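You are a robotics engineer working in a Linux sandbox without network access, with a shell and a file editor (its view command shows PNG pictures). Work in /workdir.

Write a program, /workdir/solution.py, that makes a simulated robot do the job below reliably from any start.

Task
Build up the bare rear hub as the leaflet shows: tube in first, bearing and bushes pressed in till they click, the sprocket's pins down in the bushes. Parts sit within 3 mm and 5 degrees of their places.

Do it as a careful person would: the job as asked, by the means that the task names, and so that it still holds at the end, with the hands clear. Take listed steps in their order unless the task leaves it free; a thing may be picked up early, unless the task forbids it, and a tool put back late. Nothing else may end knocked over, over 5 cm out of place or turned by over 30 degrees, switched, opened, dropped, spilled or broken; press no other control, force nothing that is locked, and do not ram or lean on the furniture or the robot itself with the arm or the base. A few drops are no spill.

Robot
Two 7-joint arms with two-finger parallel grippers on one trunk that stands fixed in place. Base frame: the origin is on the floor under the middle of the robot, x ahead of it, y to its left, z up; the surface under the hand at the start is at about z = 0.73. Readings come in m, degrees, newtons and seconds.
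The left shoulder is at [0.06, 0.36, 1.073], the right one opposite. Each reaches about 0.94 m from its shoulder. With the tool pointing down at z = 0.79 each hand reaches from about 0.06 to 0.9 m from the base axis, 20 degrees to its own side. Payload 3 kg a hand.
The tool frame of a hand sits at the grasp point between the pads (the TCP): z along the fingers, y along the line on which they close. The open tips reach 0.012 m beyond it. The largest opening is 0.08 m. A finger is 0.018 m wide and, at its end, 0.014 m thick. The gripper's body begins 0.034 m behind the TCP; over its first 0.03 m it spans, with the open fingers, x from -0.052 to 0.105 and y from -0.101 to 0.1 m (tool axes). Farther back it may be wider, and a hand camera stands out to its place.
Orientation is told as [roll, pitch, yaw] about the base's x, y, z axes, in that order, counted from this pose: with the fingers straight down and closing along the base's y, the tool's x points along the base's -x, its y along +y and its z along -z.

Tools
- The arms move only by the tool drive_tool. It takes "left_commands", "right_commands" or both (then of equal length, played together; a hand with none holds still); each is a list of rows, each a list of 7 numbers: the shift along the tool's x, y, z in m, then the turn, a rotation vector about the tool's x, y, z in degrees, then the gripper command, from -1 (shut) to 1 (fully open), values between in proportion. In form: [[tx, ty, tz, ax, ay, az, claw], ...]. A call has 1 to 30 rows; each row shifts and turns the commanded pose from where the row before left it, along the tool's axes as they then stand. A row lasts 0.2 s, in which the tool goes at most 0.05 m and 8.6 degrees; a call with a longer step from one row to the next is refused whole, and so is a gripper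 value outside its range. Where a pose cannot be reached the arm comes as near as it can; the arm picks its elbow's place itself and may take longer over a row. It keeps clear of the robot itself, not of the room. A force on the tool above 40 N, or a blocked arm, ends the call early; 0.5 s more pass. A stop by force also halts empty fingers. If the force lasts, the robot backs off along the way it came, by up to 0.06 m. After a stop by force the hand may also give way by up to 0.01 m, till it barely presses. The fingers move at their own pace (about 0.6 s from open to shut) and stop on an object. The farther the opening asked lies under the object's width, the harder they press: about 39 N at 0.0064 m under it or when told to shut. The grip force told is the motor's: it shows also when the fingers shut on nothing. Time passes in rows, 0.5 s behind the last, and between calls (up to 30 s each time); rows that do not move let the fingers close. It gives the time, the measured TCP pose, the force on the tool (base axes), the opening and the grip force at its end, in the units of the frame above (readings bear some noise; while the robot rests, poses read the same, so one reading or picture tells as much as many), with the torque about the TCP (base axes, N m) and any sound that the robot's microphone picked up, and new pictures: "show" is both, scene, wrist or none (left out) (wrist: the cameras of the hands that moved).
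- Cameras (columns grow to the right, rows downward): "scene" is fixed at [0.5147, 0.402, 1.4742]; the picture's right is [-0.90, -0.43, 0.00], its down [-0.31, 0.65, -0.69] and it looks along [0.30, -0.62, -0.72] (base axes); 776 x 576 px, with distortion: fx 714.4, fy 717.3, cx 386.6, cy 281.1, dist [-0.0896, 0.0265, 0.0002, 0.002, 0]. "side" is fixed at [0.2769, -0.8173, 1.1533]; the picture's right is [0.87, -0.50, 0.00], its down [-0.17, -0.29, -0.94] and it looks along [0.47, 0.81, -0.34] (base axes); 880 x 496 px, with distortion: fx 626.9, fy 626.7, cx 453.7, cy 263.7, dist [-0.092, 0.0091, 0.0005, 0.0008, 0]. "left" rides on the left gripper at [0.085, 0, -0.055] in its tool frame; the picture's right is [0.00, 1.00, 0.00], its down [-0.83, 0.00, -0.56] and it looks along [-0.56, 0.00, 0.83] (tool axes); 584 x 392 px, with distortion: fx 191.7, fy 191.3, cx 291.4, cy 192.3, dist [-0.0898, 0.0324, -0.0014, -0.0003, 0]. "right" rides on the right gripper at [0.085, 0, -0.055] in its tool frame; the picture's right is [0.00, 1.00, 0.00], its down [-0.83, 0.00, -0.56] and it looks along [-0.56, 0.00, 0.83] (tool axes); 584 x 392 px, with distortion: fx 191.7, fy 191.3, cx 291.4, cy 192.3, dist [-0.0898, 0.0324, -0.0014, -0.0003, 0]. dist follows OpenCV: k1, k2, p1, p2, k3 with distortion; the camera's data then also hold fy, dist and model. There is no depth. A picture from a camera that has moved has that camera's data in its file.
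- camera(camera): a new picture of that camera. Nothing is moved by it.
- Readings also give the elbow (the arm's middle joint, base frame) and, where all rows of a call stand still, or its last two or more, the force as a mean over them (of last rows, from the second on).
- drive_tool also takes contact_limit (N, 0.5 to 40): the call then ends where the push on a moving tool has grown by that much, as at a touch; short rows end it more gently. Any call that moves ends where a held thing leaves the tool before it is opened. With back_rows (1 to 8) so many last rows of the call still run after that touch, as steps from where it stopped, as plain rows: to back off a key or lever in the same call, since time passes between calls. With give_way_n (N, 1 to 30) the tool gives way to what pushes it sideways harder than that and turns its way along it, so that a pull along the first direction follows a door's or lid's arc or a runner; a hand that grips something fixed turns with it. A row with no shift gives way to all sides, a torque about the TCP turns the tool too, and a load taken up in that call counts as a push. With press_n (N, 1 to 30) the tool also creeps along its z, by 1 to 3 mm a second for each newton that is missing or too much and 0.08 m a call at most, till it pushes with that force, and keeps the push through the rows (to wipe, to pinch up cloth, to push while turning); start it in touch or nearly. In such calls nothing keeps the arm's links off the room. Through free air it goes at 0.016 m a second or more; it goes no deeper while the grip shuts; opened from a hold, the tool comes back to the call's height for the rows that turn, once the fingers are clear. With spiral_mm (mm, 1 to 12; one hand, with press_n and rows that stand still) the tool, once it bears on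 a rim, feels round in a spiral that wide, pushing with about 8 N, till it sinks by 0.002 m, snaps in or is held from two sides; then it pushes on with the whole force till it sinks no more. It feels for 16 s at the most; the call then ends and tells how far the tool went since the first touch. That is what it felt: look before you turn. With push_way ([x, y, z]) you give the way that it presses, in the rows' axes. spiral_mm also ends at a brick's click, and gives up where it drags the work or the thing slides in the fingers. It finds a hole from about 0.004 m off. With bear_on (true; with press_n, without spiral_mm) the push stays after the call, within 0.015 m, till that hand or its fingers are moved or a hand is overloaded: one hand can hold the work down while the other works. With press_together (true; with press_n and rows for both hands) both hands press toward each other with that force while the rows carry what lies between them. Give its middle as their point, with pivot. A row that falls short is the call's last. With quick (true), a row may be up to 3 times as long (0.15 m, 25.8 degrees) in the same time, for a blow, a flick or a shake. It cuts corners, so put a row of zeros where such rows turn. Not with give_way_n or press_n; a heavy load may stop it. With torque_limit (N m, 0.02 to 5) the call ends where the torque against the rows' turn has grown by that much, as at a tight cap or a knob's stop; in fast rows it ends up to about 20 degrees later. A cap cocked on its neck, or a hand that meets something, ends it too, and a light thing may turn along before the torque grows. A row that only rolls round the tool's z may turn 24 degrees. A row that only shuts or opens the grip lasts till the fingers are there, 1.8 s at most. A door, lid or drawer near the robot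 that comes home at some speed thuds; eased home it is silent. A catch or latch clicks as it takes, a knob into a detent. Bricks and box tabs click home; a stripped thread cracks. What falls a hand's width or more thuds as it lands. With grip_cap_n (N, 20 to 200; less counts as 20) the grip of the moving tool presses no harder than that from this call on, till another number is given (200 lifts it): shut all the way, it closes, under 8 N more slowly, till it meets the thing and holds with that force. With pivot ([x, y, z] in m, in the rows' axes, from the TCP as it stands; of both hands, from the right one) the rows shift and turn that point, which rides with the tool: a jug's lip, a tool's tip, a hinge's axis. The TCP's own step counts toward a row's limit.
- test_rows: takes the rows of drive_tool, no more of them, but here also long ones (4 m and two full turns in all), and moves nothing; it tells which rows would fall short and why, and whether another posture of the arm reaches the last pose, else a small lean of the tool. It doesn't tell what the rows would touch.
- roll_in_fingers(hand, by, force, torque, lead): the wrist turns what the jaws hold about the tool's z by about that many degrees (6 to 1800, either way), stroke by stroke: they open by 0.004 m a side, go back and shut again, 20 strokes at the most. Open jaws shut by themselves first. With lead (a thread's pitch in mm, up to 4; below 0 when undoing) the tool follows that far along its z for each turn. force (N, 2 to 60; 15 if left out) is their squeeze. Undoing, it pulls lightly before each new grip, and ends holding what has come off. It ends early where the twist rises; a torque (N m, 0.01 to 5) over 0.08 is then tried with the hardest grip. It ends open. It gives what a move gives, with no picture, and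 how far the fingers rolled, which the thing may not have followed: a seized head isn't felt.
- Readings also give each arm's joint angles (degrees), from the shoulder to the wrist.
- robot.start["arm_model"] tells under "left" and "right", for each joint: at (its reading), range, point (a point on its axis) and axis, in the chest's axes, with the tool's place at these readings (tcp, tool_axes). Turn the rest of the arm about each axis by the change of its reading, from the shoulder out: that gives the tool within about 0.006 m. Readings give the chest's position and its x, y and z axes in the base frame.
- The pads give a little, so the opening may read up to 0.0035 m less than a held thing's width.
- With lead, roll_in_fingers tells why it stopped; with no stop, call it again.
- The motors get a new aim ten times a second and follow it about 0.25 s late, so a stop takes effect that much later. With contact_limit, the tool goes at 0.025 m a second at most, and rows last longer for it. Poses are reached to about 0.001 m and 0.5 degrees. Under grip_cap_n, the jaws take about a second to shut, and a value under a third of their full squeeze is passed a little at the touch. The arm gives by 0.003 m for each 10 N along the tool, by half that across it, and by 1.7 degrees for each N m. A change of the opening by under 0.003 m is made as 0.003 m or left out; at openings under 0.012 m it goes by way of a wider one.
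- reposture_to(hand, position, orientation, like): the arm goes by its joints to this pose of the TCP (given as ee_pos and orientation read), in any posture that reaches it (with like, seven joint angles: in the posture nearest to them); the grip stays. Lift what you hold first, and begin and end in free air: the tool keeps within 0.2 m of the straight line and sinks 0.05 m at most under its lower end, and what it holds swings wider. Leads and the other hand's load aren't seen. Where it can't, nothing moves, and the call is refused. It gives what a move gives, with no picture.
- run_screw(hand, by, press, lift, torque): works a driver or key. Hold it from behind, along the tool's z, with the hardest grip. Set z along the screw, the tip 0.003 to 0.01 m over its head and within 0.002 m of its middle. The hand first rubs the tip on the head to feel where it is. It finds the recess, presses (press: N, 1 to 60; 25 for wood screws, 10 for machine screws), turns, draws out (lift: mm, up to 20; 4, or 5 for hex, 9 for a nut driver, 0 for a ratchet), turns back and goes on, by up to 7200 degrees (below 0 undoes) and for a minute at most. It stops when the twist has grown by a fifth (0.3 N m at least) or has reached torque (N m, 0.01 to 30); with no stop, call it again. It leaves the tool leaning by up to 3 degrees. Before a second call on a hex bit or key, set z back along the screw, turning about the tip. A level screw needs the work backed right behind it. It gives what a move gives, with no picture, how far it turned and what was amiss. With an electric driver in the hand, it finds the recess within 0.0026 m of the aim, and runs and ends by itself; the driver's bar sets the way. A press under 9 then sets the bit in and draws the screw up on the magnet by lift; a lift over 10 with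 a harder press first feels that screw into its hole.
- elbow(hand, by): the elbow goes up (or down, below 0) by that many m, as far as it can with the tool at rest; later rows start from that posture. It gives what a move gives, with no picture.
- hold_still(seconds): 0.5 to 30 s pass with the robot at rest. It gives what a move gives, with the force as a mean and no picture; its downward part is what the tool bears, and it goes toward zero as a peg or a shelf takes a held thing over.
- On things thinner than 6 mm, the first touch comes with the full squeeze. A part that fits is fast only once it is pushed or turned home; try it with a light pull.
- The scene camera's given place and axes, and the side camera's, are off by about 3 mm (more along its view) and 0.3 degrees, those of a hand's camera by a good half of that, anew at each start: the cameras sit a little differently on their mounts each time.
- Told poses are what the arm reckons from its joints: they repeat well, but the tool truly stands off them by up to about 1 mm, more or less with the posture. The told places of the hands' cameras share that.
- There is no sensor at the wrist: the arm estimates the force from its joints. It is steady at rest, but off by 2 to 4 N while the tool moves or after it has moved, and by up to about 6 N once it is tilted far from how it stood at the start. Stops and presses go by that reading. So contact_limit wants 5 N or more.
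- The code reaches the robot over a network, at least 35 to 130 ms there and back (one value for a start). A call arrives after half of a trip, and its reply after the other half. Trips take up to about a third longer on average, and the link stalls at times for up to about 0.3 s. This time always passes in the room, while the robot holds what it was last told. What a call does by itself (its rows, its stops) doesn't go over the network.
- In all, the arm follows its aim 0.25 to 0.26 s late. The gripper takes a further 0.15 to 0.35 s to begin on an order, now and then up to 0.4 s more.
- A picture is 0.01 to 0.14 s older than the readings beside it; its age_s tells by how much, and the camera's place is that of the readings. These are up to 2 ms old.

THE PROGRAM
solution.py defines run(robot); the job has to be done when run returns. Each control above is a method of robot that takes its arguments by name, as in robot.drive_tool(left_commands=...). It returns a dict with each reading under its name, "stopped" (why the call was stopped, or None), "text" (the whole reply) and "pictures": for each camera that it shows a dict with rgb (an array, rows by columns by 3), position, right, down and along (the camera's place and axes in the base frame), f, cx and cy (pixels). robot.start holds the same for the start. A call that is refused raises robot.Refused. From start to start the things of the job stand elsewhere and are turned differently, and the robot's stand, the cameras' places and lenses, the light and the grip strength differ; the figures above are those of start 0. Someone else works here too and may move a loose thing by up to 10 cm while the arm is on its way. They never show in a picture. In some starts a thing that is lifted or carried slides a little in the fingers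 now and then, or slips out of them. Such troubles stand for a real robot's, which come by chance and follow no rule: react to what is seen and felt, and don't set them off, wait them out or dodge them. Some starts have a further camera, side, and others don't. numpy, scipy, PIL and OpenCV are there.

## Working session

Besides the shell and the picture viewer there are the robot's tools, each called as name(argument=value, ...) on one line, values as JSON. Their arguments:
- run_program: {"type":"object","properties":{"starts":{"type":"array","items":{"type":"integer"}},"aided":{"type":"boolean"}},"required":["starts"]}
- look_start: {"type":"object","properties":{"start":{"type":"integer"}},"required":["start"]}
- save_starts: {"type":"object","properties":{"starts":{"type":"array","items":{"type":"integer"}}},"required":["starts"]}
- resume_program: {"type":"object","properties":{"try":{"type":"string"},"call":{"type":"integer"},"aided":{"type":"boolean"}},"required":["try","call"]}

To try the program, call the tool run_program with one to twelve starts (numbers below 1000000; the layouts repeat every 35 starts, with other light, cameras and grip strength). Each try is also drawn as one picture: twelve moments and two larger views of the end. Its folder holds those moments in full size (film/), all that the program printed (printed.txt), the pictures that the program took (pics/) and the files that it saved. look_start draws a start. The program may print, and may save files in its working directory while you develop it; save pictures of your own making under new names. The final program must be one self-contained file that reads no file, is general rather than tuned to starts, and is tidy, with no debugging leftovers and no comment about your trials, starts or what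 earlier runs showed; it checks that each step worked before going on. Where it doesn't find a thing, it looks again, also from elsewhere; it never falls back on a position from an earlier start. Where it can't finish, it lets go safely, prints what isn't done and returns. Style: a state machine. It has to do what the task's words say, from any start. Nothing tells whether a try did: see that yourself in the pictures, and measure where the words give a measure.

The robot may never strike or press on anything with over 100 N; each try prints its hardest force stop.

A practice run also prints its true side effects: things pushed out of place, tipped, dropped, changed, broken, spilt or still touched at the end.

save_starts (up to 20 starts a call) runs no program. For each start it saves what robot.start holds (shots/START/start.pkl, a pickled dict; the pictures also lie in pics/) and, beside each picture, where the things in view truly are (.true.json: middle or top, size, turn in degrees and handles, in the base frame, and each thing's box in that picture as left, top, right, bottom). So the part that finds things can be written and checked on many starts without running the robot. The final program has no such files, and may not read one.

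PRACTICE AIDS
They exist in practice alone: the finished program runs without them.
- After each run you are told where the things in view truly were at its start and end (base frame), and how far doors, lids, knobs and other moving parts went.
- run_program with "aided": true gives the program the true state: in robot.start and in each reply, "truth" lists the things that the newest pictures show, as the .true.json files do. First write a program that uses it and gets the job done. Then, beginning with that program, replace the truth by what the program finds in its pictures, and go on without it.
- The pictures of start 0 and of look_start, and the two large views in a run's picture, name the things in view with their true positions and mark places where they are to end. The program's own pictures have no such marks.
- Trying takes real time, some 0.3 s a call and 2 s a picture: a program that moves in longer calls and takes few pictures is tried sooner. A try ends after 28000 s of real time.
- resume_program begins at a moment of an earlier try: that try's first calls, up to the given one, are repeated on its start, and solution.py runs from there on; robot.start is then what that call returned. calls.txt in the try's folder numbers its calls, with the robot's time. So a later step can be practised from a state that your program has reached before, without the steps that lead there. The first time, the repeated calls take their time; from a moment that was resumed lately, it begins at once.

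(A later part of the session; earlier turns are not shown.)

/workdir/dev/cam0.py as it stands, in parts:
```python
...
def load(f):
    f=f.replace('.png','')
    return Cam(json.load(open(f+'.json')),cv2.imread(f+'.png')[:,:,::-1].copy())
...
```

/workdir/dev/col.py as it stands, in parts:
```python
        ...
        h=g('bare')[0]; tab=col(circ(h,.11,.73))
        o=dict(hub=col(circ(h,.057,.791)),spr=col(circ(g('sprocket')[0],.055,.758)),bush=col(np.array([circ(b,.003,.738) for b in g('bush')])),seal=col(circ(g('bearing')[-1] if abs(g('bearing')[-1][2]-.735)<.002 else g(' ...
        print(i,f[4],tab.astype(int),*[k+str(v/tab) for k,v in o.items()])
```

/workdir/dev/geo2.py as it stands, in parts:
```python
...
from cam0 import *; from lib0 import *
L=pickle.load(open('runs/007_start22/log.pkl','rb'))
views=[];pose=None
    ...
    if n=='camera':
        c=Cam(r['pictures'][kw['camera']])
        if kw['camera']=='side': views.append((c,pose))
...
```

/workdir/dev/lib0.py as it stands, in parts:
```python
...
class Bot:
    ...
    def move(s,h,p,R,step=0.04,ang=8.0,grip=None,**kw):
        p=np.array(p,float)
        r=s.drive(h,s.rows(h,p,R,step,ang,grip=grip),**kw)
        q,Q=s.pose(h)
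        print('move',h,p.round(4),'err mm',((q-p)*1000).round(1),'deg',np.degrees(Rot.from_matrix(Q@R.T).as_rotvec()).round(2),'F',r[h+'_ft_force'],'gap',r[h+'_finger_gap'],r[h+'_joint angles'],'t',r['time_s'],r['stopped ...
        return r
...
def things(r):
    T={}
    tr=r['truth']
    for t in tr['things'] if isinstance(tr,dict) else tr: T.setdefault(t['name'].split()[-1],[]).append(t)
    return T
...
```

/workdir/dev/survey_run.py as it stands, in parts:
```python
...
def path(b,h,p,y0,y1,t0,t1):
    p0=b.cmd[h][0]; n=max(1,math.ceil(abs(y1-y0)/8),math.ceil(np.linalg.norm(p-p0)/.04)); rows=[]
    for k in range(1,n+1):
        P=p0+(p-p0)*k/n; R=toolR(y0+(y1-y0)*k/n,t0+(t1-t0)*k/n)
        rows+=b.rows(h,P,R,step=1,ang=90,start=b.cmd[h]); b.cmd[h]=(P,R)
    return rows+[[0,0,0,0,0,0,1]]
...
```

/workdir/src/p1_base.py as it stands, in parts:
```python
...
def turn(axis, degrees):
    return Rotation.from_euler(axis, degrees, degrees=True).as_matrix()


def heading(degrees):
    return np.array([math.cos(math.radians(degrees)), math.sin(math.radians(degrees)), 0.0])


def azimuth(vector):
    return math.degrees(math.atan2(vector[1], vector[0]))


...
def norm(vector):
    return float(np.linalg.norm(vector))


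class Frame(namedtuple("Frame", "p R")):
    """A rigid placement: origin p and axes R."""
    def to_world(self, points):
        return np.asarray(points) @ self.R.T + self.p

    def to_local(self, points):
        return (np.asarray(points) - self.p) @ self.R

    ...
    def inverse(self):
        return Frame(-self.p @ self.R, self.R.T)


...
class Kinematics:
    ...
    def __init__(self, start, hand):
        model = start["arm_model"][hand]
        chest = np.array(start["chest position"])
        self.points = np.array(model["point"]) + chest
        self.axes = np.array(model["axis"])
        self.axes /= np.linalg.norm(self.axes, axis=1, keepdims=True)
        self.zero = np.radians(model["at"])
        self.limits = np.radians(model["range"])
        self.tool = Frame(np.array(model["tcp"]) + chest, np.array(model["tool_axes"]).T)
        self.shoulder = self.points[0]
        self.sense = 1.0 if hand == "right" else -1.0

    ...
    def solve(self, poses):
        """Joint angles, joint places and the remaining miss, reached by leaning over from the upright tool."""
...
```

View /workdir/dev/t.png

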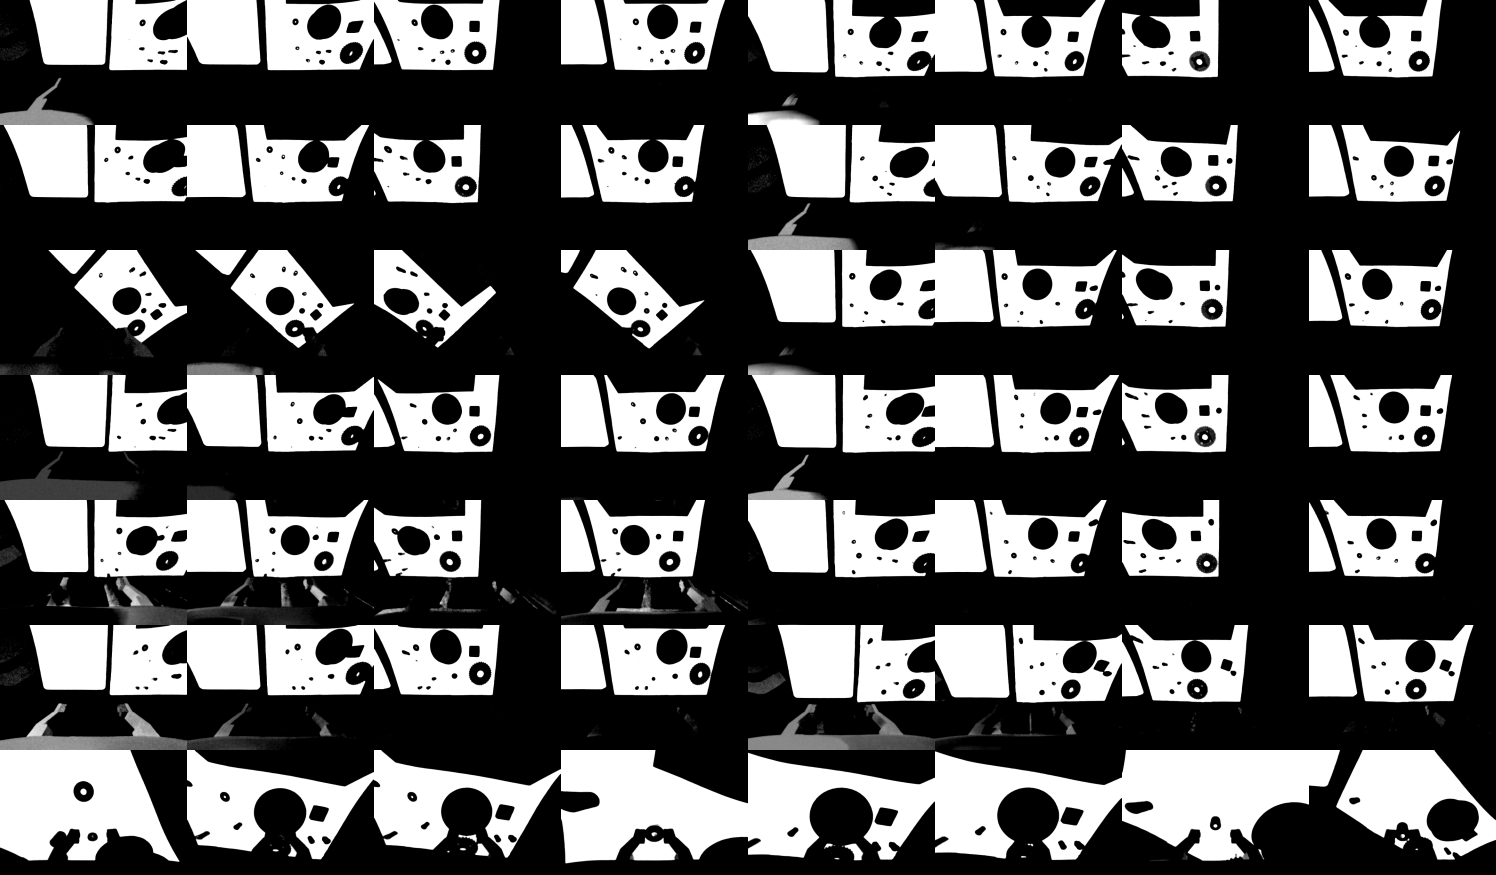

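View /workdir/dev/t2.png

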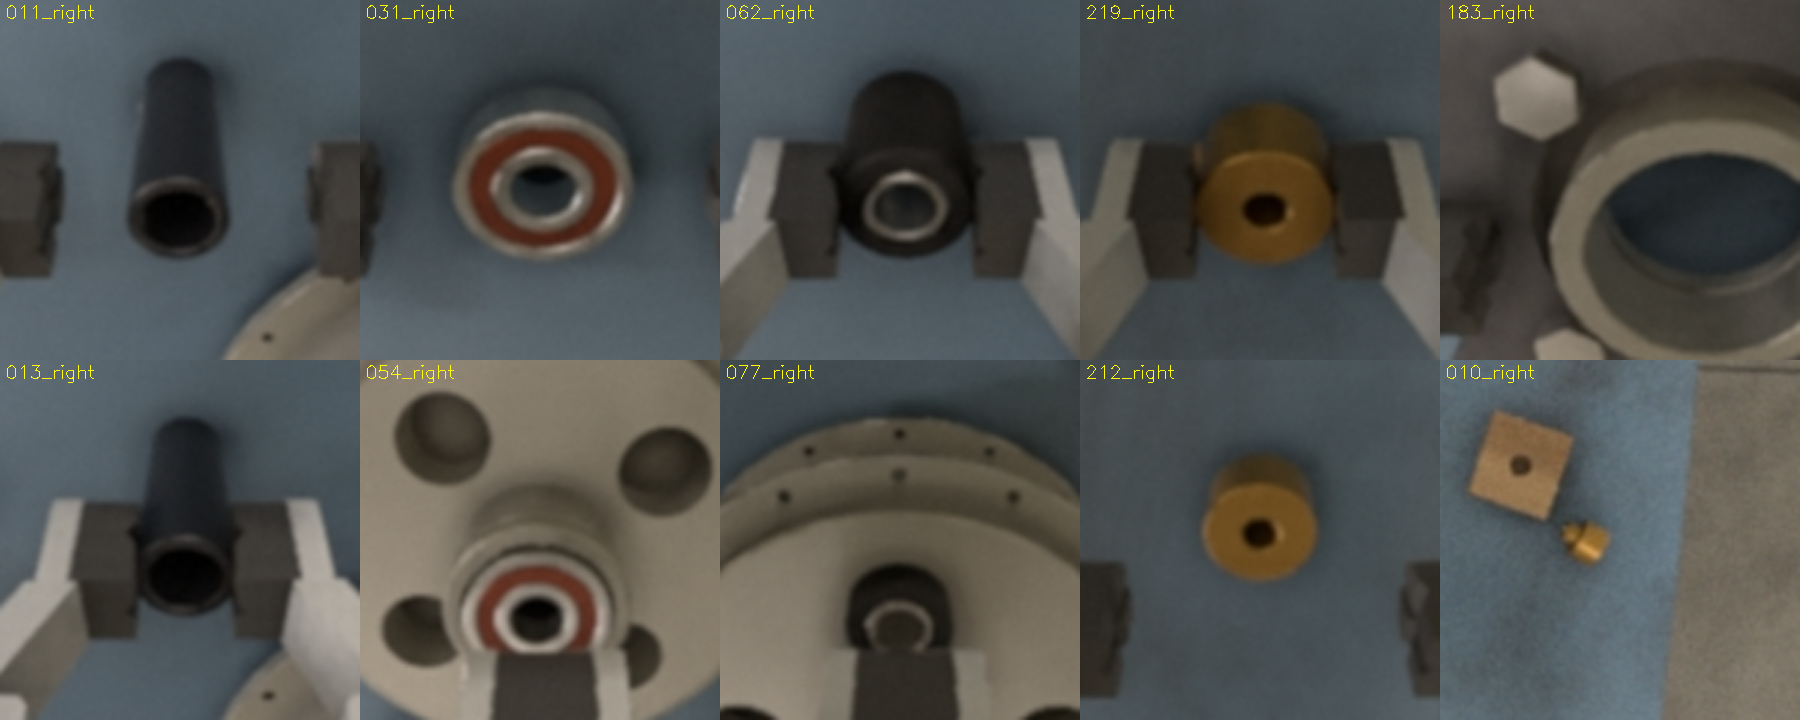

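```bash
cd /workdir; cat > src/p2_shapes.py <<'E'


def shifted(x=0.0, y=0.0, z=0.0, R=np.eye(3)):
    return Frame(np.array([x, y, z]) * MM, R)


def nudge(motion):
    """The frame reached by a shift (m) and a rotation vector (rad)."""
    return Frame(motion[:3], cv2.Rodrigues(motion[3:])[0])


# Inks tell how brightness and warmth of colour change from inside a contour to outside it.
DARK, LIGHT, WARM, PALE = np.array([1.0, 0.0]), np.array([-1.0, 0.0]), np.array([0.0, -0.8]), np.array([-0.4, -0.8])
SEAL = np.array([0.7, -0.4])


class Prism:
    """A convex solid, given in mm. Without height it is only a mark on the face that looks along its z."""

    def __init__(self, corners, low, high, ink=None, place=shifted(), spacing=2.5):
        self.recipe = corners, low, high, ink, place, spacing
        self.ink, self.solid = ink, high > low
        lower, upper = (place.to_world(np.c_[corners, np.full(len(corners), z)] * MM) for z in (low, high))
        self.corners, self.axis = np.r_[lower, upper], place.R[:, 2]
        self.middle = self.corners.mean(0)
        sides = np.cross(np.roll(lower, -1, 0) - lower, self.axis)
        self.normals = np.r_[sides / np.linalg.norm(sides, axis=1, keepdims=True), [-self.axis, self.axis]]
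        self.offsets = (self.normals * np.r_[lower, lower[:1], upper[:1]]).sum(1)
        n, samples = len(corners), []
        for k in range(n):
            edges = [(upper[k - 1], upper[k], (k - 1) % n, n + 1), (lower[k - 1], lower[k], (k - 1) % n, n),
                     (lower[k], upper[k], (k - 1) % n, k)]
            for a, b, *faces in edges if self.solid else edges[:1]:
                count = max(1, round(norm(b - a) / (spacing * MM)))
                samples += [(a + (b - a) * (j + 0.5) / count, (b - a) / norm(b - a), faces) for j in range(count)]
        self.points, self.tangents, self.faces = (np.array(column) for column in zip(*samples))

    def placed(self, frame):
        corners, low, high, ink, place, spacing = self.recipe
        return Prism(corners, low, high, ink, frame @ place, spacing)

    def outline(self, eye):
        """Which edge points lie on the silhouette."""
        facing = self.normals @ eye > self.offsets
        if self.solid:
            return facing[self.faces[:, 0]] != facing[self.faces[:, 1]]
        return np.full(len(self.points), facing[-1])

    def span(self, origins, directions, margin=0.0):
        """Where lines enter and leave the solid, grown by a margin."""
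        room, rate = self.offsets + margin - origins @ self.normals.T, directions @ self.normals.T
        t = room / np.where(abs(rate) < 1e-12, 1e-12, rate)
        return np.where(rate <= -1e-12, t, -np.inf).max(-1), np.where(rate > -1e-12, t, np.inf).min(-1)

    def hides(self, points, eye, margin):
        enter, leave = self.span(points, eye - points, margin)
        return np.maximum(enter, 0) < np.minimum(leave, 1)


def cylinder(radius, low, high, ink=None, x=0.0, y=0.0, R=np.eye(3)):
    count = 4 * round(4 + radius / 6)
    corners = np.array([heading(360 * k / count)[:2] for k in range(count)]) * radius / math.cos(math.pi / count)
    return Prism(corners, low, high, ink, shifted(x, y, 0, R), max(2.5, radius / 6))


def circle(radius, z, ink, x=0.0, y=0.0):
    """A mark on an upper face, or at height 0 on the underside."""
    return cylinder(radius, z, z, ink, x, y, np.eye(3) if z else turn("x", 180))


def box(xs, ys, zs, ink=None, place=shifted(), spacing=5.0):
    return Prism(np.array([(xs[i], ys[j]) for i, j in ((0, 0), (1, 0), (1, 1), (0, 1))]), *zs, ink, place, spacing)


class Thing(namedtuple("Thing", "kind frame shape")):
    """An object at its place. Its origin is the middle of its underside."""

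    @property
    def axis(self):
        return self.frame.R[:, 2]

    @property
    def middle(self):
        return self.frame.p + self.axis * self.kind.height / 2

    def at(self, frame):
        return self._replace(frame=frame)

    def hides(self, points, eye, margin=1.0 * MM):
        points, eye = self.frame.to_local(points), self.frame.to_local(eye)
        return np.any([prism.hides(points, eye, margin) for prism in self.shape if prism.solid], axis=0)

    def contours(self, eye):
        """Points, tangents, outward directions and inks of the contours that the eye sees, in the thing's axes."""
        eye, found = self.frame.to_local(eye), []
        for prism in self.shape:
            if prism.ink is not None:
                shown = prism.outline(eye)
                points = prism.points[shown]
                found.append(np.c_[points, prism.tangents[shown], points - prism.middle,
                                   np.tile(prism.ink, (len(points), 1))])
        found = np.concatenate(found)
        for prism in self.shape:
            if prism.solid:
                found = found[~prism.hides(found[:, :3], eye, -0.2 * MM)]
        return np.split(found, [3, 6, 9], axis=1)


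class Kind:
    """A sort of object: its shape, its size and the ways it can rest on a level surface."""

    def __init__(self, name, radius, height, shape, turns=(0,), rolls=(), flips=False):
        self.name, self.radius, self.height, self.shape = name, radius * MM, height * MM, shape
        self.turned = len(turns) > 1
        self.rests = [shifted(R=turn("z", yaw)) for yaw in turns]
        self.rests += [shifted(z=height, R=turn("x", 180))] * flips
        self.rests += [shifted(z=radius, R=turn("z", yaw) @ turn("y", 90)) @ shifted(z=-height / 2) for yaw in rolls]

    def at(self, frame):
        return Thing(self, frame, self.shape)


TABLE = 0.73
CIRCLE = [40 * heading(90 * k)[:2] for k in range(4)]
QUARTER = range(0, 90, 10)
HUB = Kind("hub", 74, 88, [
    cylinder(74, 8, 11, PALE), cylinder(74, 47, 50, PALE), cylinder(64, 0, 61), cylinder(21, 61, 88),
    circle(16.3, 88, DARK), *(circle(12.2, 61, DARK, *spot) for spot in CIRCLE)], QUARTER)
SPROCKET = Kind("sprocket", 67, 38, [
    cylinder(50, 16, 22), cylinder(67, 22, 28), cylinder(28, 28, 38), circle(28, 38, LIGHT), circle(22, 38, DARK),
    *(cylinder(6.2, 28, 32, None, *spot) for spot in CIRCLE), *(circle(6, 32, LIGHT, *spot) for spot in CIRCLE)],
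    QUARTER)
TUBE = Kind("tube", 8.5, 42, [cylinder(8.5, 0, 42, DARK)], rolls=range(0, 180, 15))
BEARING = Kind("bearing", 16, 10, [
    cylinder(16, 0, 10), circle(16, 10, PALE), circle(13.3, 10, SEAL), circle(8.7, 10, -SEAL), circle(6, 10, DARK)])
BUSH = Kind("bush", 12, 28, [cylinder(12, 0, 28, DARK), circle(7.5, 28, LIGHT), circle(7.5, 0, LIGHT)],
            rolls=range(0, 180, 15))
COLLAR = Kind("collar", 12, 24, [
    cylinder(5.8, 0, 8, WARM), cylinder(12, 8, 24, WARM), circle(3.5, 24, DARK), circle(3.5, 0, DARK)],
    rolls=range(0, 360, 20), flips=True)
BLOCK = Kind("block", 35, 14, [box((-25, 25), (-25, 25), (0, 14), WARM), circle(6.5, 14, DARK)], QUARTER)
LEAFLET = Kind("leaflet", 210, 265, [
    box((0, 300), (-210, 210), (-2, 0), PALE, shifted(R=turn("y", -62)), 12), box((100, 195), (-210, 210), (0, 150))],
    range(-8, 9, 2))


def hand_shape(gap):
    """Fingers and palm in the tool frame."""
    half, shape = gap / 2 / MM, [box((-20, 20), (-100, 100), (-45, -34)), box((-26, 26), (-100, 100), (-110, -45))]
    for side in (turn("z", 0), turn("z", 180)):
        shape += [box((-9, 9), (half, half + 15), (-8, 12), None, shifted(R=side), 4),
                  box((-10, 10), (half + 3, half + 21), (-16, -8), None, shifted(R=side)),
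                  box((-11, 11), (half + 6, half + 29), (-34, -16), None, shifted(R=side))]
    return shape
E
cat > src/p3_vision.py <<'E'


class View:
    """One picture from a hand's camera, with the hand and its load as they stood in it."""

    MOUNT = shifted(85, 0, -55, np.array([[0, 1, 0], [-0.8290, 0, -0.5592], [-0.5592, 0, 0.8290]]).T)

    def __init__(self, picture, hand):
        self.hand = hand
        axes = np.array([picture["right"], picture["down"], picture["along"]]).T
        self.told = Frame(np.array(picture["position"]), Rotation.from_matrix(axes).as_matrix())
        self.tool = self.told @ self.MOUNT.inverse()
        self.blockers = [Thing(None, self.tool, hand_shape(hand.gap))]
        self.focal = np.array([picture["f"], picture.get("fy", picture["f"])])
        self.centre = np.array([picture["cx"], picture["cy"]])
        self.distortion = picture.get("dist", np.zeros(5))
        self.size = np.array(picture["rgb"].shape[1::-1])
        rgb = cv2.GaussianBlur(picture["rgb"].astype(np.float32), (0, 0), 0.8) + 8
        hue = np.log(rgb[..., 0] / rgb[..., 2])
        blueness = float(np.percentile(hue, 88)) - hue
        rgb /= np.median(rgb[blueness >= min(0.24, np.percentile(blueness, 98))], axis=0)
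        tones = np.dstack([rgb.mean(2), rgb[..., 0] - rgb[..., 2]])
        self.classes = np.dstack([np.clip((0.3 - blueness) / 0.12, 0, 1), np.clip(2 * tones[..., 0] - 2, 0, 1)])
        self.slopes = np.dstack([cv2.Sobel(tones, -1, *order, scale=1 / 8) for order in ((1, 0), (0, 1))])

    @property
    def frame(self):
        return self.told @ self.hand.mount_error

    def pixels(self, local):
        xy = local[..., :2] / np.maximum(local[..., 2:], 1e-3)
        r2 = np.minimum((xy ** 2).sum(-1, keepdims=True), 9)
        k1, k2, p1, p2, k3 = self.distortion
        gain = 1 + r2 * (k1 + r2 * (k2 + r2 * k3)) + 2 * (p2 * xy[..., :1] + p1 * xy[..., 1:])
        return (xy * gain + r2 * (p2, p1)) * self.focal + self.centre

    def project(self, points):
        return self.pixels(self.frame.to_local(points))

    def sees(self, points, others=()):
        uv = self.project(points)
        seen = ((uv > 2) & (uv < self.size - 3)).all(1)
        for other in (*self.blockers, *others):
            seen[seen] = ~other.hides(points[seen], self.frame.p)
        return seen

    def contours(self, thing, others=()):
        """A thing's visible contour points in its own axes, with their pixels, picture normals and inks."""
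        contours = thing.contours(self.frame.p)
        seen = self.sees(thing.frame.to_world(contours[0]), others)
        points, tangents, outward, inks = (column[seen] for column in contours)
        uv, along, out = (self.project(thing.frame.to_world(points + 1e-3 * way)) for way in (0, tangents, outward))
        normals = (along - uv)[:, ::-1] * (1, -1)
        normals *= np.sign((normals * (out - uv)).sum(1, keepdims=True))
        return points, uv, normals / (np.linalg.norm(normals, axis=1, keepdims=True) + 1e-12), inks

    def response(self, uv, normals, inks, quality=cv2.INTER_LINEAR):
        """How strongly the picture shows each expected edge at several pixels per contour point."""
        slopes = cv2.remap(self.slopes, uv.astype(np.float32), None, quality)
        weights = (normals[:, :, None] * inks[:, None, :]).reshape(-1, 4, 1).astype(np.float32)
        return (slopes @ weights)[..., 0]

    def edges(self, thing, reach, others=()):
        """Contour points with the edges found within `reach` pixels of them."""
        points, uv, normals, inks = self.contours(thing, others)
        if not len(points):
            return points, uv, normals, np.zeros(0, bool)
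        steps = np.arange(-reach - 0.25, reach + 0.3, 0.25)
        profile = self.response(uv[:, None] + normals[:, None] * steps[:, None], normals, inks, cv2.INTER_CUBIC)
        before, here, after = profile[:, :-2], profile[:, 1:-1], profile[:, 2:]
        peaks = here * ((here > before) & (here >= after)) * np.exp(-0.5 * (steps[1:-1] / reach) ** 2)
        best = np.arange(len(uv)), peaks.argmax(1)
        bend = np.maximum(2 * here[best] - before[best] - after[best], 1e-6)
        distance = steps[1:-1][best[1]] + 0.125 * np.clip((after[best] - before[best]) / bend, -1, 1)
        return points, uv + normals * distance[:, None], normals, peaks[best] > 0.025


Match = namedtuple("Match", "thing quality mount")


def slack(shift, tilt=0.0, yaw=0.0):
    """How far a pose may be off along and about three axes, from mm and degrees."""
    return np.r_[np.multiply(shift, MM) * np.ones(3), np.radians(np.r_[np.multiply(tilt, np.ones(2)), yaw])]


def resting(thing, height=1.0):
    """The slack of a thing that rests on a level surface."""
    return slack((20, 20, height), 0, 20 if thing.kind.turned or abs(thing.axis[2]) < 0.5 else 0)


def fit(thing, views, freedom, others=(), axes=np.eye(3), mount=np.zeros(6), reaches=(3, 2, 1.5, 1.2)):
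    """Moves a thing, and if given slack the camera on its mount, till its contours lie on the pictures' edges."""
    pivot, scale = Frame(thing.middle, axes), np.r_[freedom, mount]
    free, state = np.eye(12)[scale > 0], np.zeros(12)

    def placed(x):
        return pivot @ nudge(x[:6] * freedom) @ pivot.inverse() @ thing.frame

    def misses(x):
        frame, slip = placed(x), nudge(x[6:] * mount)
        return np.concatenate([
            ((view.pixels(((view.frame @ slip).inverse() @ frame).to_world(points)) - uv) * normals).sum(1)[found]
            for view, (points, uv, normals, found) in zip(views, edges)])

    for reach in reaches:
        edges = [view.edges(thing.at(placed(state)), reach, others) for view in views]
        miss = misses(state)
        J = np.array([misses(state + 0.01 * unit) - miss for unit in free]).T / 0.01
        step = np.zeros(len(free))
        for _ in range(4):
            weighted = J.T / (1 + ((miss + J @ step) / (0.4 * reach)) ** 2)
            step = -np.linalg.solve(weighted @ J + 2 * np.eye(len(free)), weighted @ miss + 2 * free @ state)
        state += step @ free
    expected = sum(len(found) for *_, found in edges)
    quality = np.exp(-misses(state) ** 2).sum() / (expected + 8)
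    return Match(thing.at(placed(state)), float(quality), nudge(state[6:] * mount))


def scan(thing, views, radius, step, others=()):
    """Shifts a thing over a level grid. Gives the best agreement with the pictures and the thing at that place."""
    line = np.arange(-radius, radius + step / 2, step)
    offsets = np.stack(np.meshgrid(line, line), -1).reshape(-1, 2)
    total, count = np.zeros(len(offsets)), 8
    for view in views:
        points, uv, normals, inks = view.contours(thing, others)
        if len(points):
            world = thing.frame.to_world(points)
            rates = np.stack([(view.project(world + MM * way) - uv) / MM for way in np.eye(3)[:2]], 1)
            total += np.tanh(view.response(uv[:, None] + offsets @ rates, normals, inks) / 0.1).sum(0)
            count += len(points)
    best = total.argmax()
    return total[best] / count, thing.at(Frame(thing.frame.p + np.r_[offsets[best], 0], thing.frame.R))


def recognise(things, views, radius, others=()):
    """The best match among several guesses of what is at a place, and how it rests."""
    scores = [scan(thing, views, radius, max(2 * MM, radius / 10), others) for thing in things]
    scores.sort(key=lambda score: -score[0])
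    matches = [fit(thing, views, resting(thing, 2), others) for _, thing in scores[:3]]
    return max(matches, key=lambda match: match.quality)


def guesses(kinds, spot, yaw=0.0):
    return [kind.at(Frame(spot, turn("z", yaw)) @ rest) for kind in kinds for rest in kind.rests]


class Plan:
    """A grid over the working area, seen from above."""

    def __init__(self, step):
        self.step, self.low = step, np.array([0.3, -0.65])
        self.cells = np.stack(np.meshgrid(np.arange(0.3, 1.15, step), np.arange(-0.65, 0.65, step), indexing="ij"), -1)

    def index(self, points):
        cells = np.clip(np.rint((points[..., :2] - self.low) / self.step), 0, np.array(self.cells.shape[:2]) - 1)
        return tuple(np.moveaxis(cells.astype(int), -1, 0))

    def classes(self, views, z):
        """How far the views agree that a cell at this height is not blue table, and that it is bright."""
        points, total = np.dstack([self.cells, np.full(self.cells.shape[:2], z)]), 0
        for view in views:
            uv = view.project(points).astype(np.float32)
            seen = ((uv > 0) & (uv < view.size * (1, 0.85))).all(-1, keepdims=True)
            total = total + seen * np.dstack([cv2.remap(view.classes, uv, None, cv2.INTER_LINEAR), seen])
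        return np.moveaxis((total[..., :2] + (1e-6, 0)) / (total[..., 2:] + 1e-6), -1, 0)

    def mean(self, layer, region, size):
        """The mean of a layer over a region round every cell."""
        line = np.arange(-round(size / self.step), round(size / self.step) + 1) * self.step
        kernel = region(*np.meshgrid(line, line, indexing="ij")).astype(float)
        return cv2.filter2D(layer, -1, kernel / kernel.sum())

    def blobs(self, filled, inner, outer):
        """High where a filled disc stands out from a mostly empty ring."""
        disc = self.mean(filled, lambda x, y: np.hypot(x, y) <= inner, inner)
        ring = self.mean(filled, lambda x, y: abs(np.hypot(x, y) - outer) <= 5 * MM, outer + 5 * MM)
        return disc - ring

    def peaks(self, score, least, apart, z=TABLE):
        score, spots = score.copy(), []
        while score.max() > least and len(spots) < 40:
            spot = self.cells[np.unravel_index(score.argmax(), score.shape)]
            score[np.linalg.norm(self.cells - spot, axis=-1) < apart] = least
            spots.append(np.r_[spot, z])
        return spots


def find_leaflet(views):
    plan, scores, yaws = Plan(5 * MM), [], range(-84, 85, 6)
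    filled, bright = plan.classes(views, TABLE)
    for yaw in yaws:
        def strip(near, far, c=heading(yaw)[0], s=heading(yaw)[1]):
            return lambda x, y: (abs(y * c - x * s) < 0.21) & (near < x * c + y * s) & (x * c + y * s < far)
        scores.append(plan.mean(filled * (1 + bright) / 2, strip(0, 0.05), 0.22)
                      - plan.mean(filled, strip(-0.025, 0), 0.22))
    scores = np.array(scores)
    matches = [recognise(guesses([LEAFLET], spot, yaws[scores.argmax(0)[plan.index(spot)]]), views, 25 * MM)
               for spot in plan.peaks(scores.max(0), 0.3, 0.1)[:3]]
    return max(matches, key=lambda match: match.quality, default=None)


def find_large(kind, views, others=()):
    plan = Plan(4 * MM)
    filled = plan.classes(views, TABLE + 0.6 * kind.height)[0]
    spots = plan.peaks(plan.blobs(filled, 0.75 * kind.radius, kind.radius + 15 * MM), 0.15, kind.radius)
    matches = [recognise(guesses([kind], spot), views, 0.4 * kind.radius, others) for spot in spots[:8]
               if not any(covers(other, spot) for other in others)]
    return max(matches, key=lambda match: match.quality, default=None)


def covers(thing, spot):
    return bool(thing.hides(np.array([spot]), spot + UP)[0])


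def find_small(kinds, views, others=()):
    plan, matches = Plan(2 * MM), []
    filled = plan.classes(views, TABLE + 10 * MM)[0]
    for spot in plan.peaks(plan.blobs(filled, 10 * MM, 28 * MM), 0.2, 22 * MM):
        if not any(covers(other, spot) for other in others):
            near = sorted(views, key=lambda view: norm(view.frame.p - spot))[:4]
            matches.append(recognise(guesses(kinds, spot), near, 12 * MM, others))
    return sorted(matches, key=lambda match: -match.quality)
E
cat > dev/vis.py <<'E'
import sys,glob,pickle,time,types,os; sys.path.insert(0,'/workdir/dev')
os.environ['OMP_NUM_THREADS']='1'
exec(''.join(open(f).read() for f in sorted(glob.glob('/workdir/src/p[1-3]*.py'))))
np.set_printoptions(precision=1,suppress=True,linewidth=200)
def views_of(run,sel=None):
    L=pickle.load(open(run+'/log.pkl','rb')); V=[]; hands={h:types.SimpleNamespace(gap=.08,mount_error=shifted(),name=h) for h in HANDS}
    for k,(n,kw,r) in enumerate(L):
        if not isinstance(r,dict): continue
        for h in HANDS:
            if h+'_finger_gap' in r: hands[h].gap=r[h+'_finger_gap']
            if k and h in r.get('pictures',{}) and (sel is None or k in sel):
                v=View(r['pictures'][h],hands[h]); v.rgb=r['pictures'][h]['rgb']; v.k=k; v.truth=r.get('truth'); V.append(v)
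    return V,L
def draw(v,things,sc=2,crop=None,others=()):
    im=cv2.resize(v.rgb[:,:,::-1],None,fx=sc,fy=sc,interpolation=cv2.INTER_CUBIC)
    for t in things:
        for p in v.contours(t,others)[1]: cv2.circle(im,tuple(((p+.5)*sc-.5).round().astype(int).tolist()),1 if sc>2 else 0,(0,0,255) if sc>2 else (0,255,255),-1)
    if crop is not None:
        c=np.clip((v.project(things[0].middle)).astype(int),crop,v.size-crop)*sc; im=im[c[1]-crop*sc:c[1]+crop*sc,c[0]-crop*sc:c[0]+crop*sc]
    cv2.putText(im,str(v.k),(3,14),0,.5,(0,255,0)); return im
def tile(ims,n,f='dev/t.png'):
    ims=list(ims)
    while len(ims)%n: ims.append(ims[0]*0)
    cv2.imwrite(f,np.vstack([np.hstack(ims[k:k+n]) for k in range(0,len(ims),n)]))
NAME={'hub':'hub','tube':'tube','sprocket':'sprocket','collar':'collar','bearing':'bearing','bush':'bush','block':'block','leaflet':'leaflet'}
def terr(t,tr):
    c=[np.array(x['centre']) for x in tr if x['name'].split()[-1]==t.kind.name]
    if not c: return None
    return min(((t.middle-x)*1000 for x in c),key=norm)
E
cat > dev/t_survey.py <<'E'
from vis import *
ims=[]
for s in sys.argv[1:]:
    V,L=views_of(f'runs/008_start{s}'); tr=L[0][2]['truth']+sum((v.truth for v in V),[]); t0=time.time(); out=[]
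    lf=find_leaflet(V); t1=time.time(); hub=find_large(HUB,V,[lf.thing]); sp=find_large(SPROCKET,V,[lf.thing,hub.thing]); O=[lf.thing,hub.thing,sp.thing]
    bl=find_large(BLOCK,V,O); O.append(bl.thing); t2=time.time(); sm=find_small([TUBE,BEARING,BUSH,COLLAR],V,O); t3=time.time()
    print(s,'t',np.array([t1-t0,t2-t1,t3-t2]),'leaf',(lf.thing.frame.p*1000).round(),round(azimuth(lf.thing.frame.R[:,0]),1),round(lf.quality,2))
    print('   ',*['%s%s %.2f %s'%(m.thing.kind.name[:3],'' if m.thing.axis[2]>.9 else '~',m.quality,terr(m.thing,tr) if terr(m.thing,tr) is not None and norm(terr(m.thing,tr))<10 else 'X') for m in [hub,sp,bl]+sm[:11]],len(sm))
    ims+=[draw(v,O+[m.thing for m in sm if m.quality>.3]) for v in (V[1],V[2])]
tile(ims[:4],2)
E
python dev/t_survey.py 9 20 0
```

```text
9 t [ 0.6  3.2 10.1] leaf [ 889. -152.  732.] 0.1 0.85
    hub 0.79 [ 0.5 -1.3 -1.5] spr 0.76 [ 0.7 -1.7 -0.6] blo 0.71 [ 0.6 -1.1 -0.4] bus 0.78 [ 0.9 -0.5 -3.4] bus 0.77 [ 0.8 -1.2 -2.4] bus 0.76 [ 0.4 -1.  -2.5] bus 0.74 [-0.1 -1.2 -1.4] bea 0.70 [ 0.1 -0.8 -1.6] col~ 0.46 [-1.7 -4.2  1. ] tub~ 0.44 X tub~ 0.37 X bus~ 0.37 X tub~ 0.35 X tub~ 0.35 X 24
20 t [ 0.5  3.6 10.2] leaf [807. -96. 733.] -45.0 0.8
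    hub 0.86 [ 2.5  0.7 -2.4] spr 0.86 [ 2.1  0.4 -2.5] blo 0.76 [ 2.3  0.5 -2.1] bus 0.84 [ 2.2  0.4 -1.6] bus 0.84 [ 2.3  0.3 -1.4] bus 0.83 [ 2.1  0.7 -1.3] bea 0.82 [ 3.   1.1 -2.3] bus 0.76 [ 2.8  0.9 -1.2] col 0.76 [ 2.2  0.5 -2. ] tub~ 0.26 X tub~ 0.25 X tub~ 0.25 X tub~ 0.24 X tub~ 0.23 X 23
0 t [ 0.7  3.9 11.4] leaf [ 942. -150.  730.] -0.2 0.81
    hub 0.73 [0.1 1.7 2.1] spr 0.73 [0.3 2.5 3.1] blo 0.65 [0.4 2.2 2.9] bea 0.87 [0.8 1.4 2.7] bus 0.81 [0.8 2.  2.3] bus 0.81 [1.2 2.1 2.2] bus 0.79 [1.3 1.4 1.7] bus 0.75 [1.3 2.2 1.8] col 0.74 [1.2 2.3 2.3] tub~ 0.38 X tub~ 0.38 X tub~ 0.33 X tub~ 0.33 X tub~ 0.33 X 23
```

View /workdir/dev/t.png

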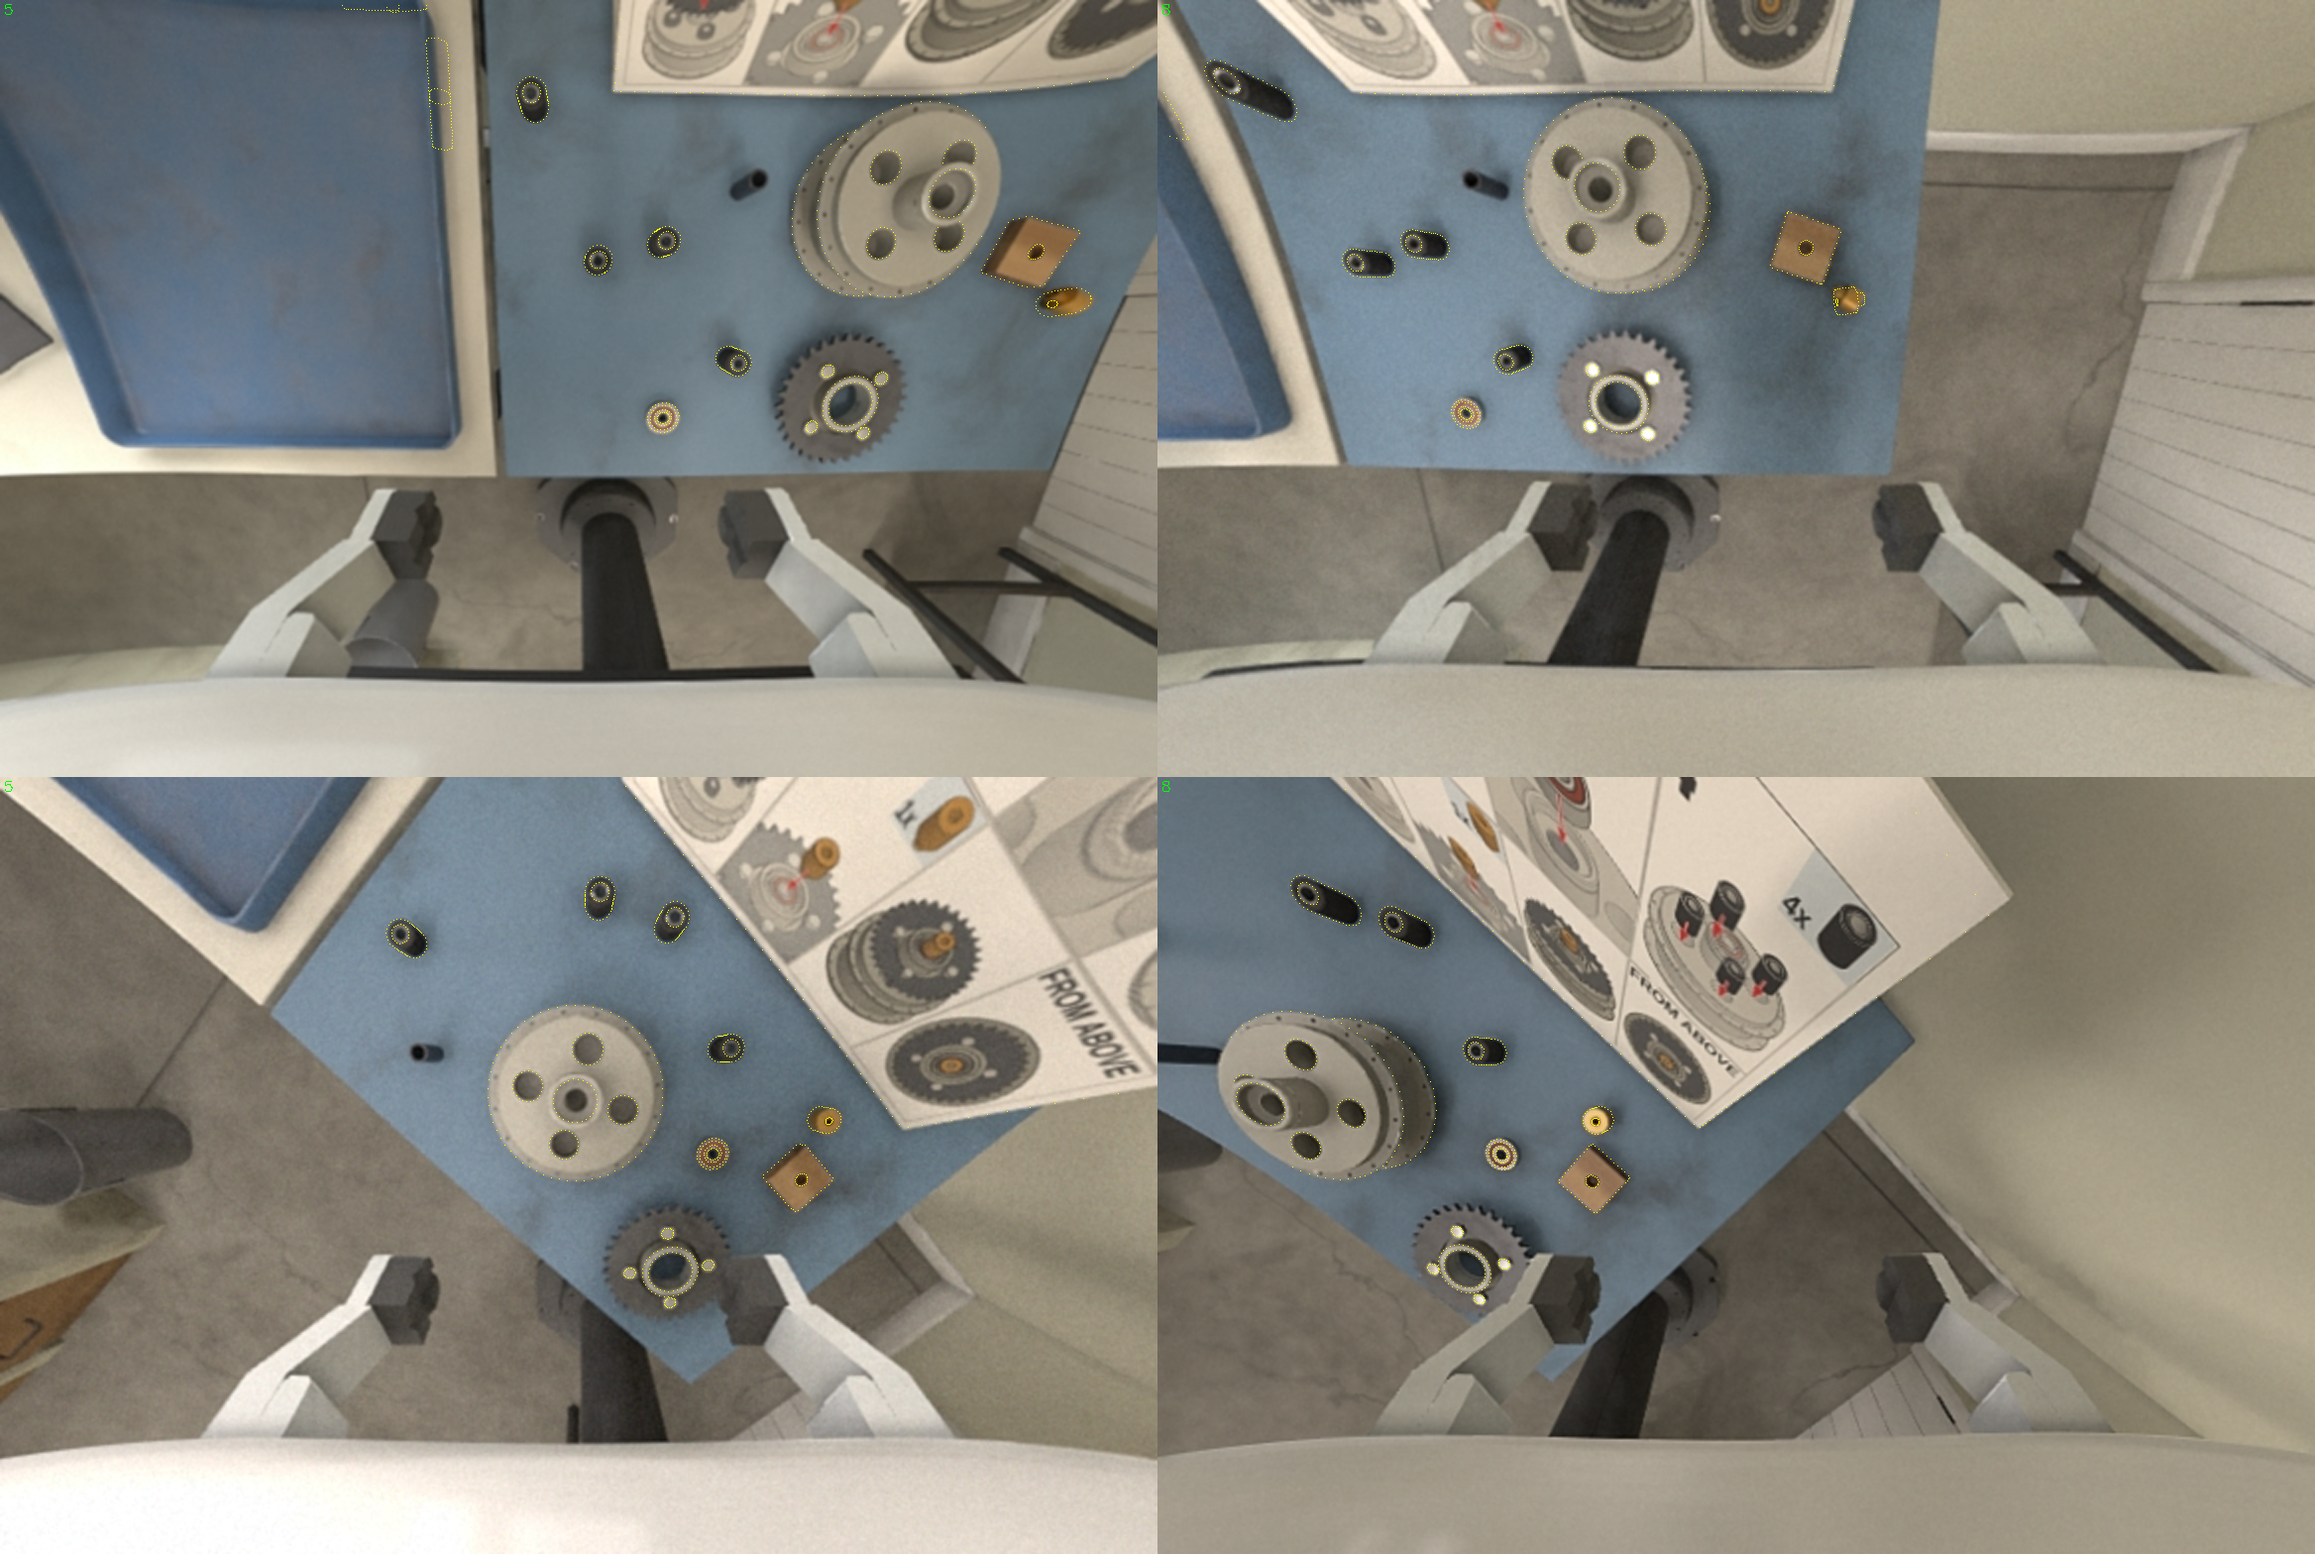

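```bash
cd /workdir; cat >> dev/vis.py <<'E'
import json
def pview(f,hand,gap=.08):
    d=json.load(open(f+'.json')); d['rgb']=cv2.imread(f+'.png')[:,:,::-1].copy(); hand.gap=gap; v=View(d,hand); v.rgb=d['rgb']; v.k=os.path.basename(f)[:3]; return v
def radii(t,V,others=()):
    out=[]
    for i,p in enumerate(t.shape):
        if p.ink is None: continue
        sh=[p]+[Prism(*q.recipe[:3],None,*q.recipe[4:]) for q in t.shape if q is not p and q.solid]; tt=t._replace(shape=sh); d=[];n=0
        for v in V:
            pts,uv,nn,ok=v.edges(tt,2,others); n+=len(ok)
            if len(ok): w=tt.frame.to_world(pts); d+=list((((uv-v.project(w))*nn).sum(1)*v.frame.to_local(w)[:,2]/v.focal[0]*1000)[ok])
        if d: out.append('r%.1f/z%d:%+.2f~%.2f(%d%%)'%(np.linalg.norm((p.recipe[0][0]+p.recipe[0][1])/2),p.recipe[2],np.median(d),np.median(abs(d-np.median(d)))*1.5,100*len(d)/n))
    return ' '.join(out)
E
cat > dev/t_fine.py <<'E'
from vis import *
np.set_printoptions(precision=2)
H=types.SimpleNamespace(gap=.08,mount_error=shifted())
P=lambda r,n,g=.08:pview(f'runs/00{r}_start22/pics/{n}_right',H,g)
V=[P(4,n) for n in '003 005 008 012 014 018 020 024 026'.split()]
hub=recognise(guesses([HUB],np.array([.759,-.18,.73])),V[:3],.01).thing
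for k in range(2):
    m=fit(hub,V,resting(hub,3),mount=slack(1.7,.4,.6)); hub=m.thing; H.mount_error=H.mount_error@m.mount
    print(hub.frame.p*1000,azimuth(hub.frame.R[:,0]),m.quality,H.mount_error.p*1000,Rotation.from_matrix(H.mount_error.R).as_rotvec(degrees=True))
print(radii(hub,V))
for v in V: m=fit(hub,[v],resting(hub,3)); print(v.k,(m.thing.frame.p-hub.frame.p)*1000,round(azimuth(m.thing.frame.R[:,0]),2),round(m.quality,2),end=' | ')
print()
ims=[]
def go(kind,xy,V):
    m=recognise(guesses([kind],np.array([*xy,.73])),V,.008); t=m.thing
    print(kind.name,t.frame.p*1000,round(azimuth(t.frame.R[:,0]),2),round(m.quality,2),radii(t,V))
    print('     ',*[(v.k,(fit(t,[v],resting(t,0)).thing.frame.p-t.frame.p)[:2]*1000) for v in V])
    ims.extend(draw(v,[t],3,60) for v in V[-2:])
go(SPROCKET,(.591,-.192),[P(4,n) for n in '031 033 036 038 040 042'.split()])
go(TUBE,(.751,-.05),[P(5,n) for n in '005 009 011'.split()])
go(BEARING,(.776,.012),[P(5,n) for n in '005 011 029 031'.split()])
go(BUSH,(.674,-.032),[P(5,n) for n in '005 058 060'.split()])
go(COLLAR,(.667,-.396),[P(6,n) for n in '187 212 217'.split()])
tile(ims,5)
E
python dev/t_fine.py
```

```text
[ 758.71 -180.11  730.4 ] 45.14662176182793 0.7213531447684884 [ 0.16 -0.19 -0.44] [0.04 0.05 0.47]
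[ 758.7  -180.1   730.38] 45.02973846227439 0.8062569864133761 [ 0.44 -0.37 -0.51] [ 0.   -0.02  0.74]
r74.0/z11:-0.11~0.24(100%) r74.0/z50:+0.20~0.27(97%) r16.3/z88:-0.03~0.39(99%) r12.2/z61:-0.35~0.26(100%) r12.2/z61:-0.36~0.26(100%) r12.2/z61:-0.32~0.19(100%) r12.2/z61:-0.33~0.22(100%)
003 [ 0.3   0.07 -0.66] 45.15 0.8 | 005 [ 0.09 -0.08 -0.39] 45.1 0.81 | 008 [ 0.02  0.03 -0.23] 45.12 0.81 | 012 [ 0.13  0.01 -0.04] 45.04 0.77 | 014 [-0.13  0.05 -0.12] 45.07 0.81 | 018 [-0.02  0.29  0.1 ] 44.92 0.81 | 020 [0.06 0.13 0.69] 44.95 0.84 | 024 [-0.25 -0.28  0.58] 44.98 0.82 | 026 [0.38 0.01 0.25] 44.96 0.8 | 
sprocket [ 591.28 -191.87  730.42] 41.32 0.44 r28.0/z38:-0.22~0.63(93%) r22.0/z38:-0.42~0.58(90%) r6.0/z32:+0.39~1.01(80%) r6.0/z32:+0.51~0.74(82%) r6.0/z32:+0.55~0.54(76%) r6.0/z32:+0.53~0.82(80%)
      ('031', array([-0.1 ,  0.28])) ('033', array([-0.13,  0.78])) ('036', array([0.12, 0.02])) ('038', array([-0.75, -0.26])) ('040', array([ 2.54, -0.19])) ('042', array([ 0.2 , -1.78]))
tube [749.79 -51.56 728.91] 0.0 0.51 r8.5/z42:-0.26~0.50(87%)
      ('005', array([ 2.95, -0.  ])) ('009', array([0.27, 0.15])) ('011', array([-0.14, -0.05]))
bearing [776.61  11.56 731.95] 0.0 0.62 r16.0/z10:-0.09~0.51(98%) r13.3/z10:-0.06~0.54(100%) r8.7/z10:+0.24~0.62(98%) r6.0/z10:-0.17~0.55(100%)
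      ('005', array([ 0.99, -1.67])) ('011', array([ 0.21, -0.24])) ('029', array([-0.23,  0.42])) ('031', array([-0.24,  0.37]))
bush [673.28 -32.38 730.71] 0.0 0.65 r12.0/z28:-0.30~0.40(100%) r7.5/z28:-0.10~0.51(100%)
      ('005', array([1.44, 0.01])) ('058', array([-0.11, -0.09])) ('060', array([-0.53, -0.4 ]))
collar [ 666.26 -396.32  729.98] 0.0 0.6 r12.0/z24:-0.08~0.33(88%) r3.5/z24:+0.06~0.35(91%)
      ('187', array([-1.01, -2.52])) ('212', array([0.22, 0.05])) ('217', array([-0.13, -0.03]))
```

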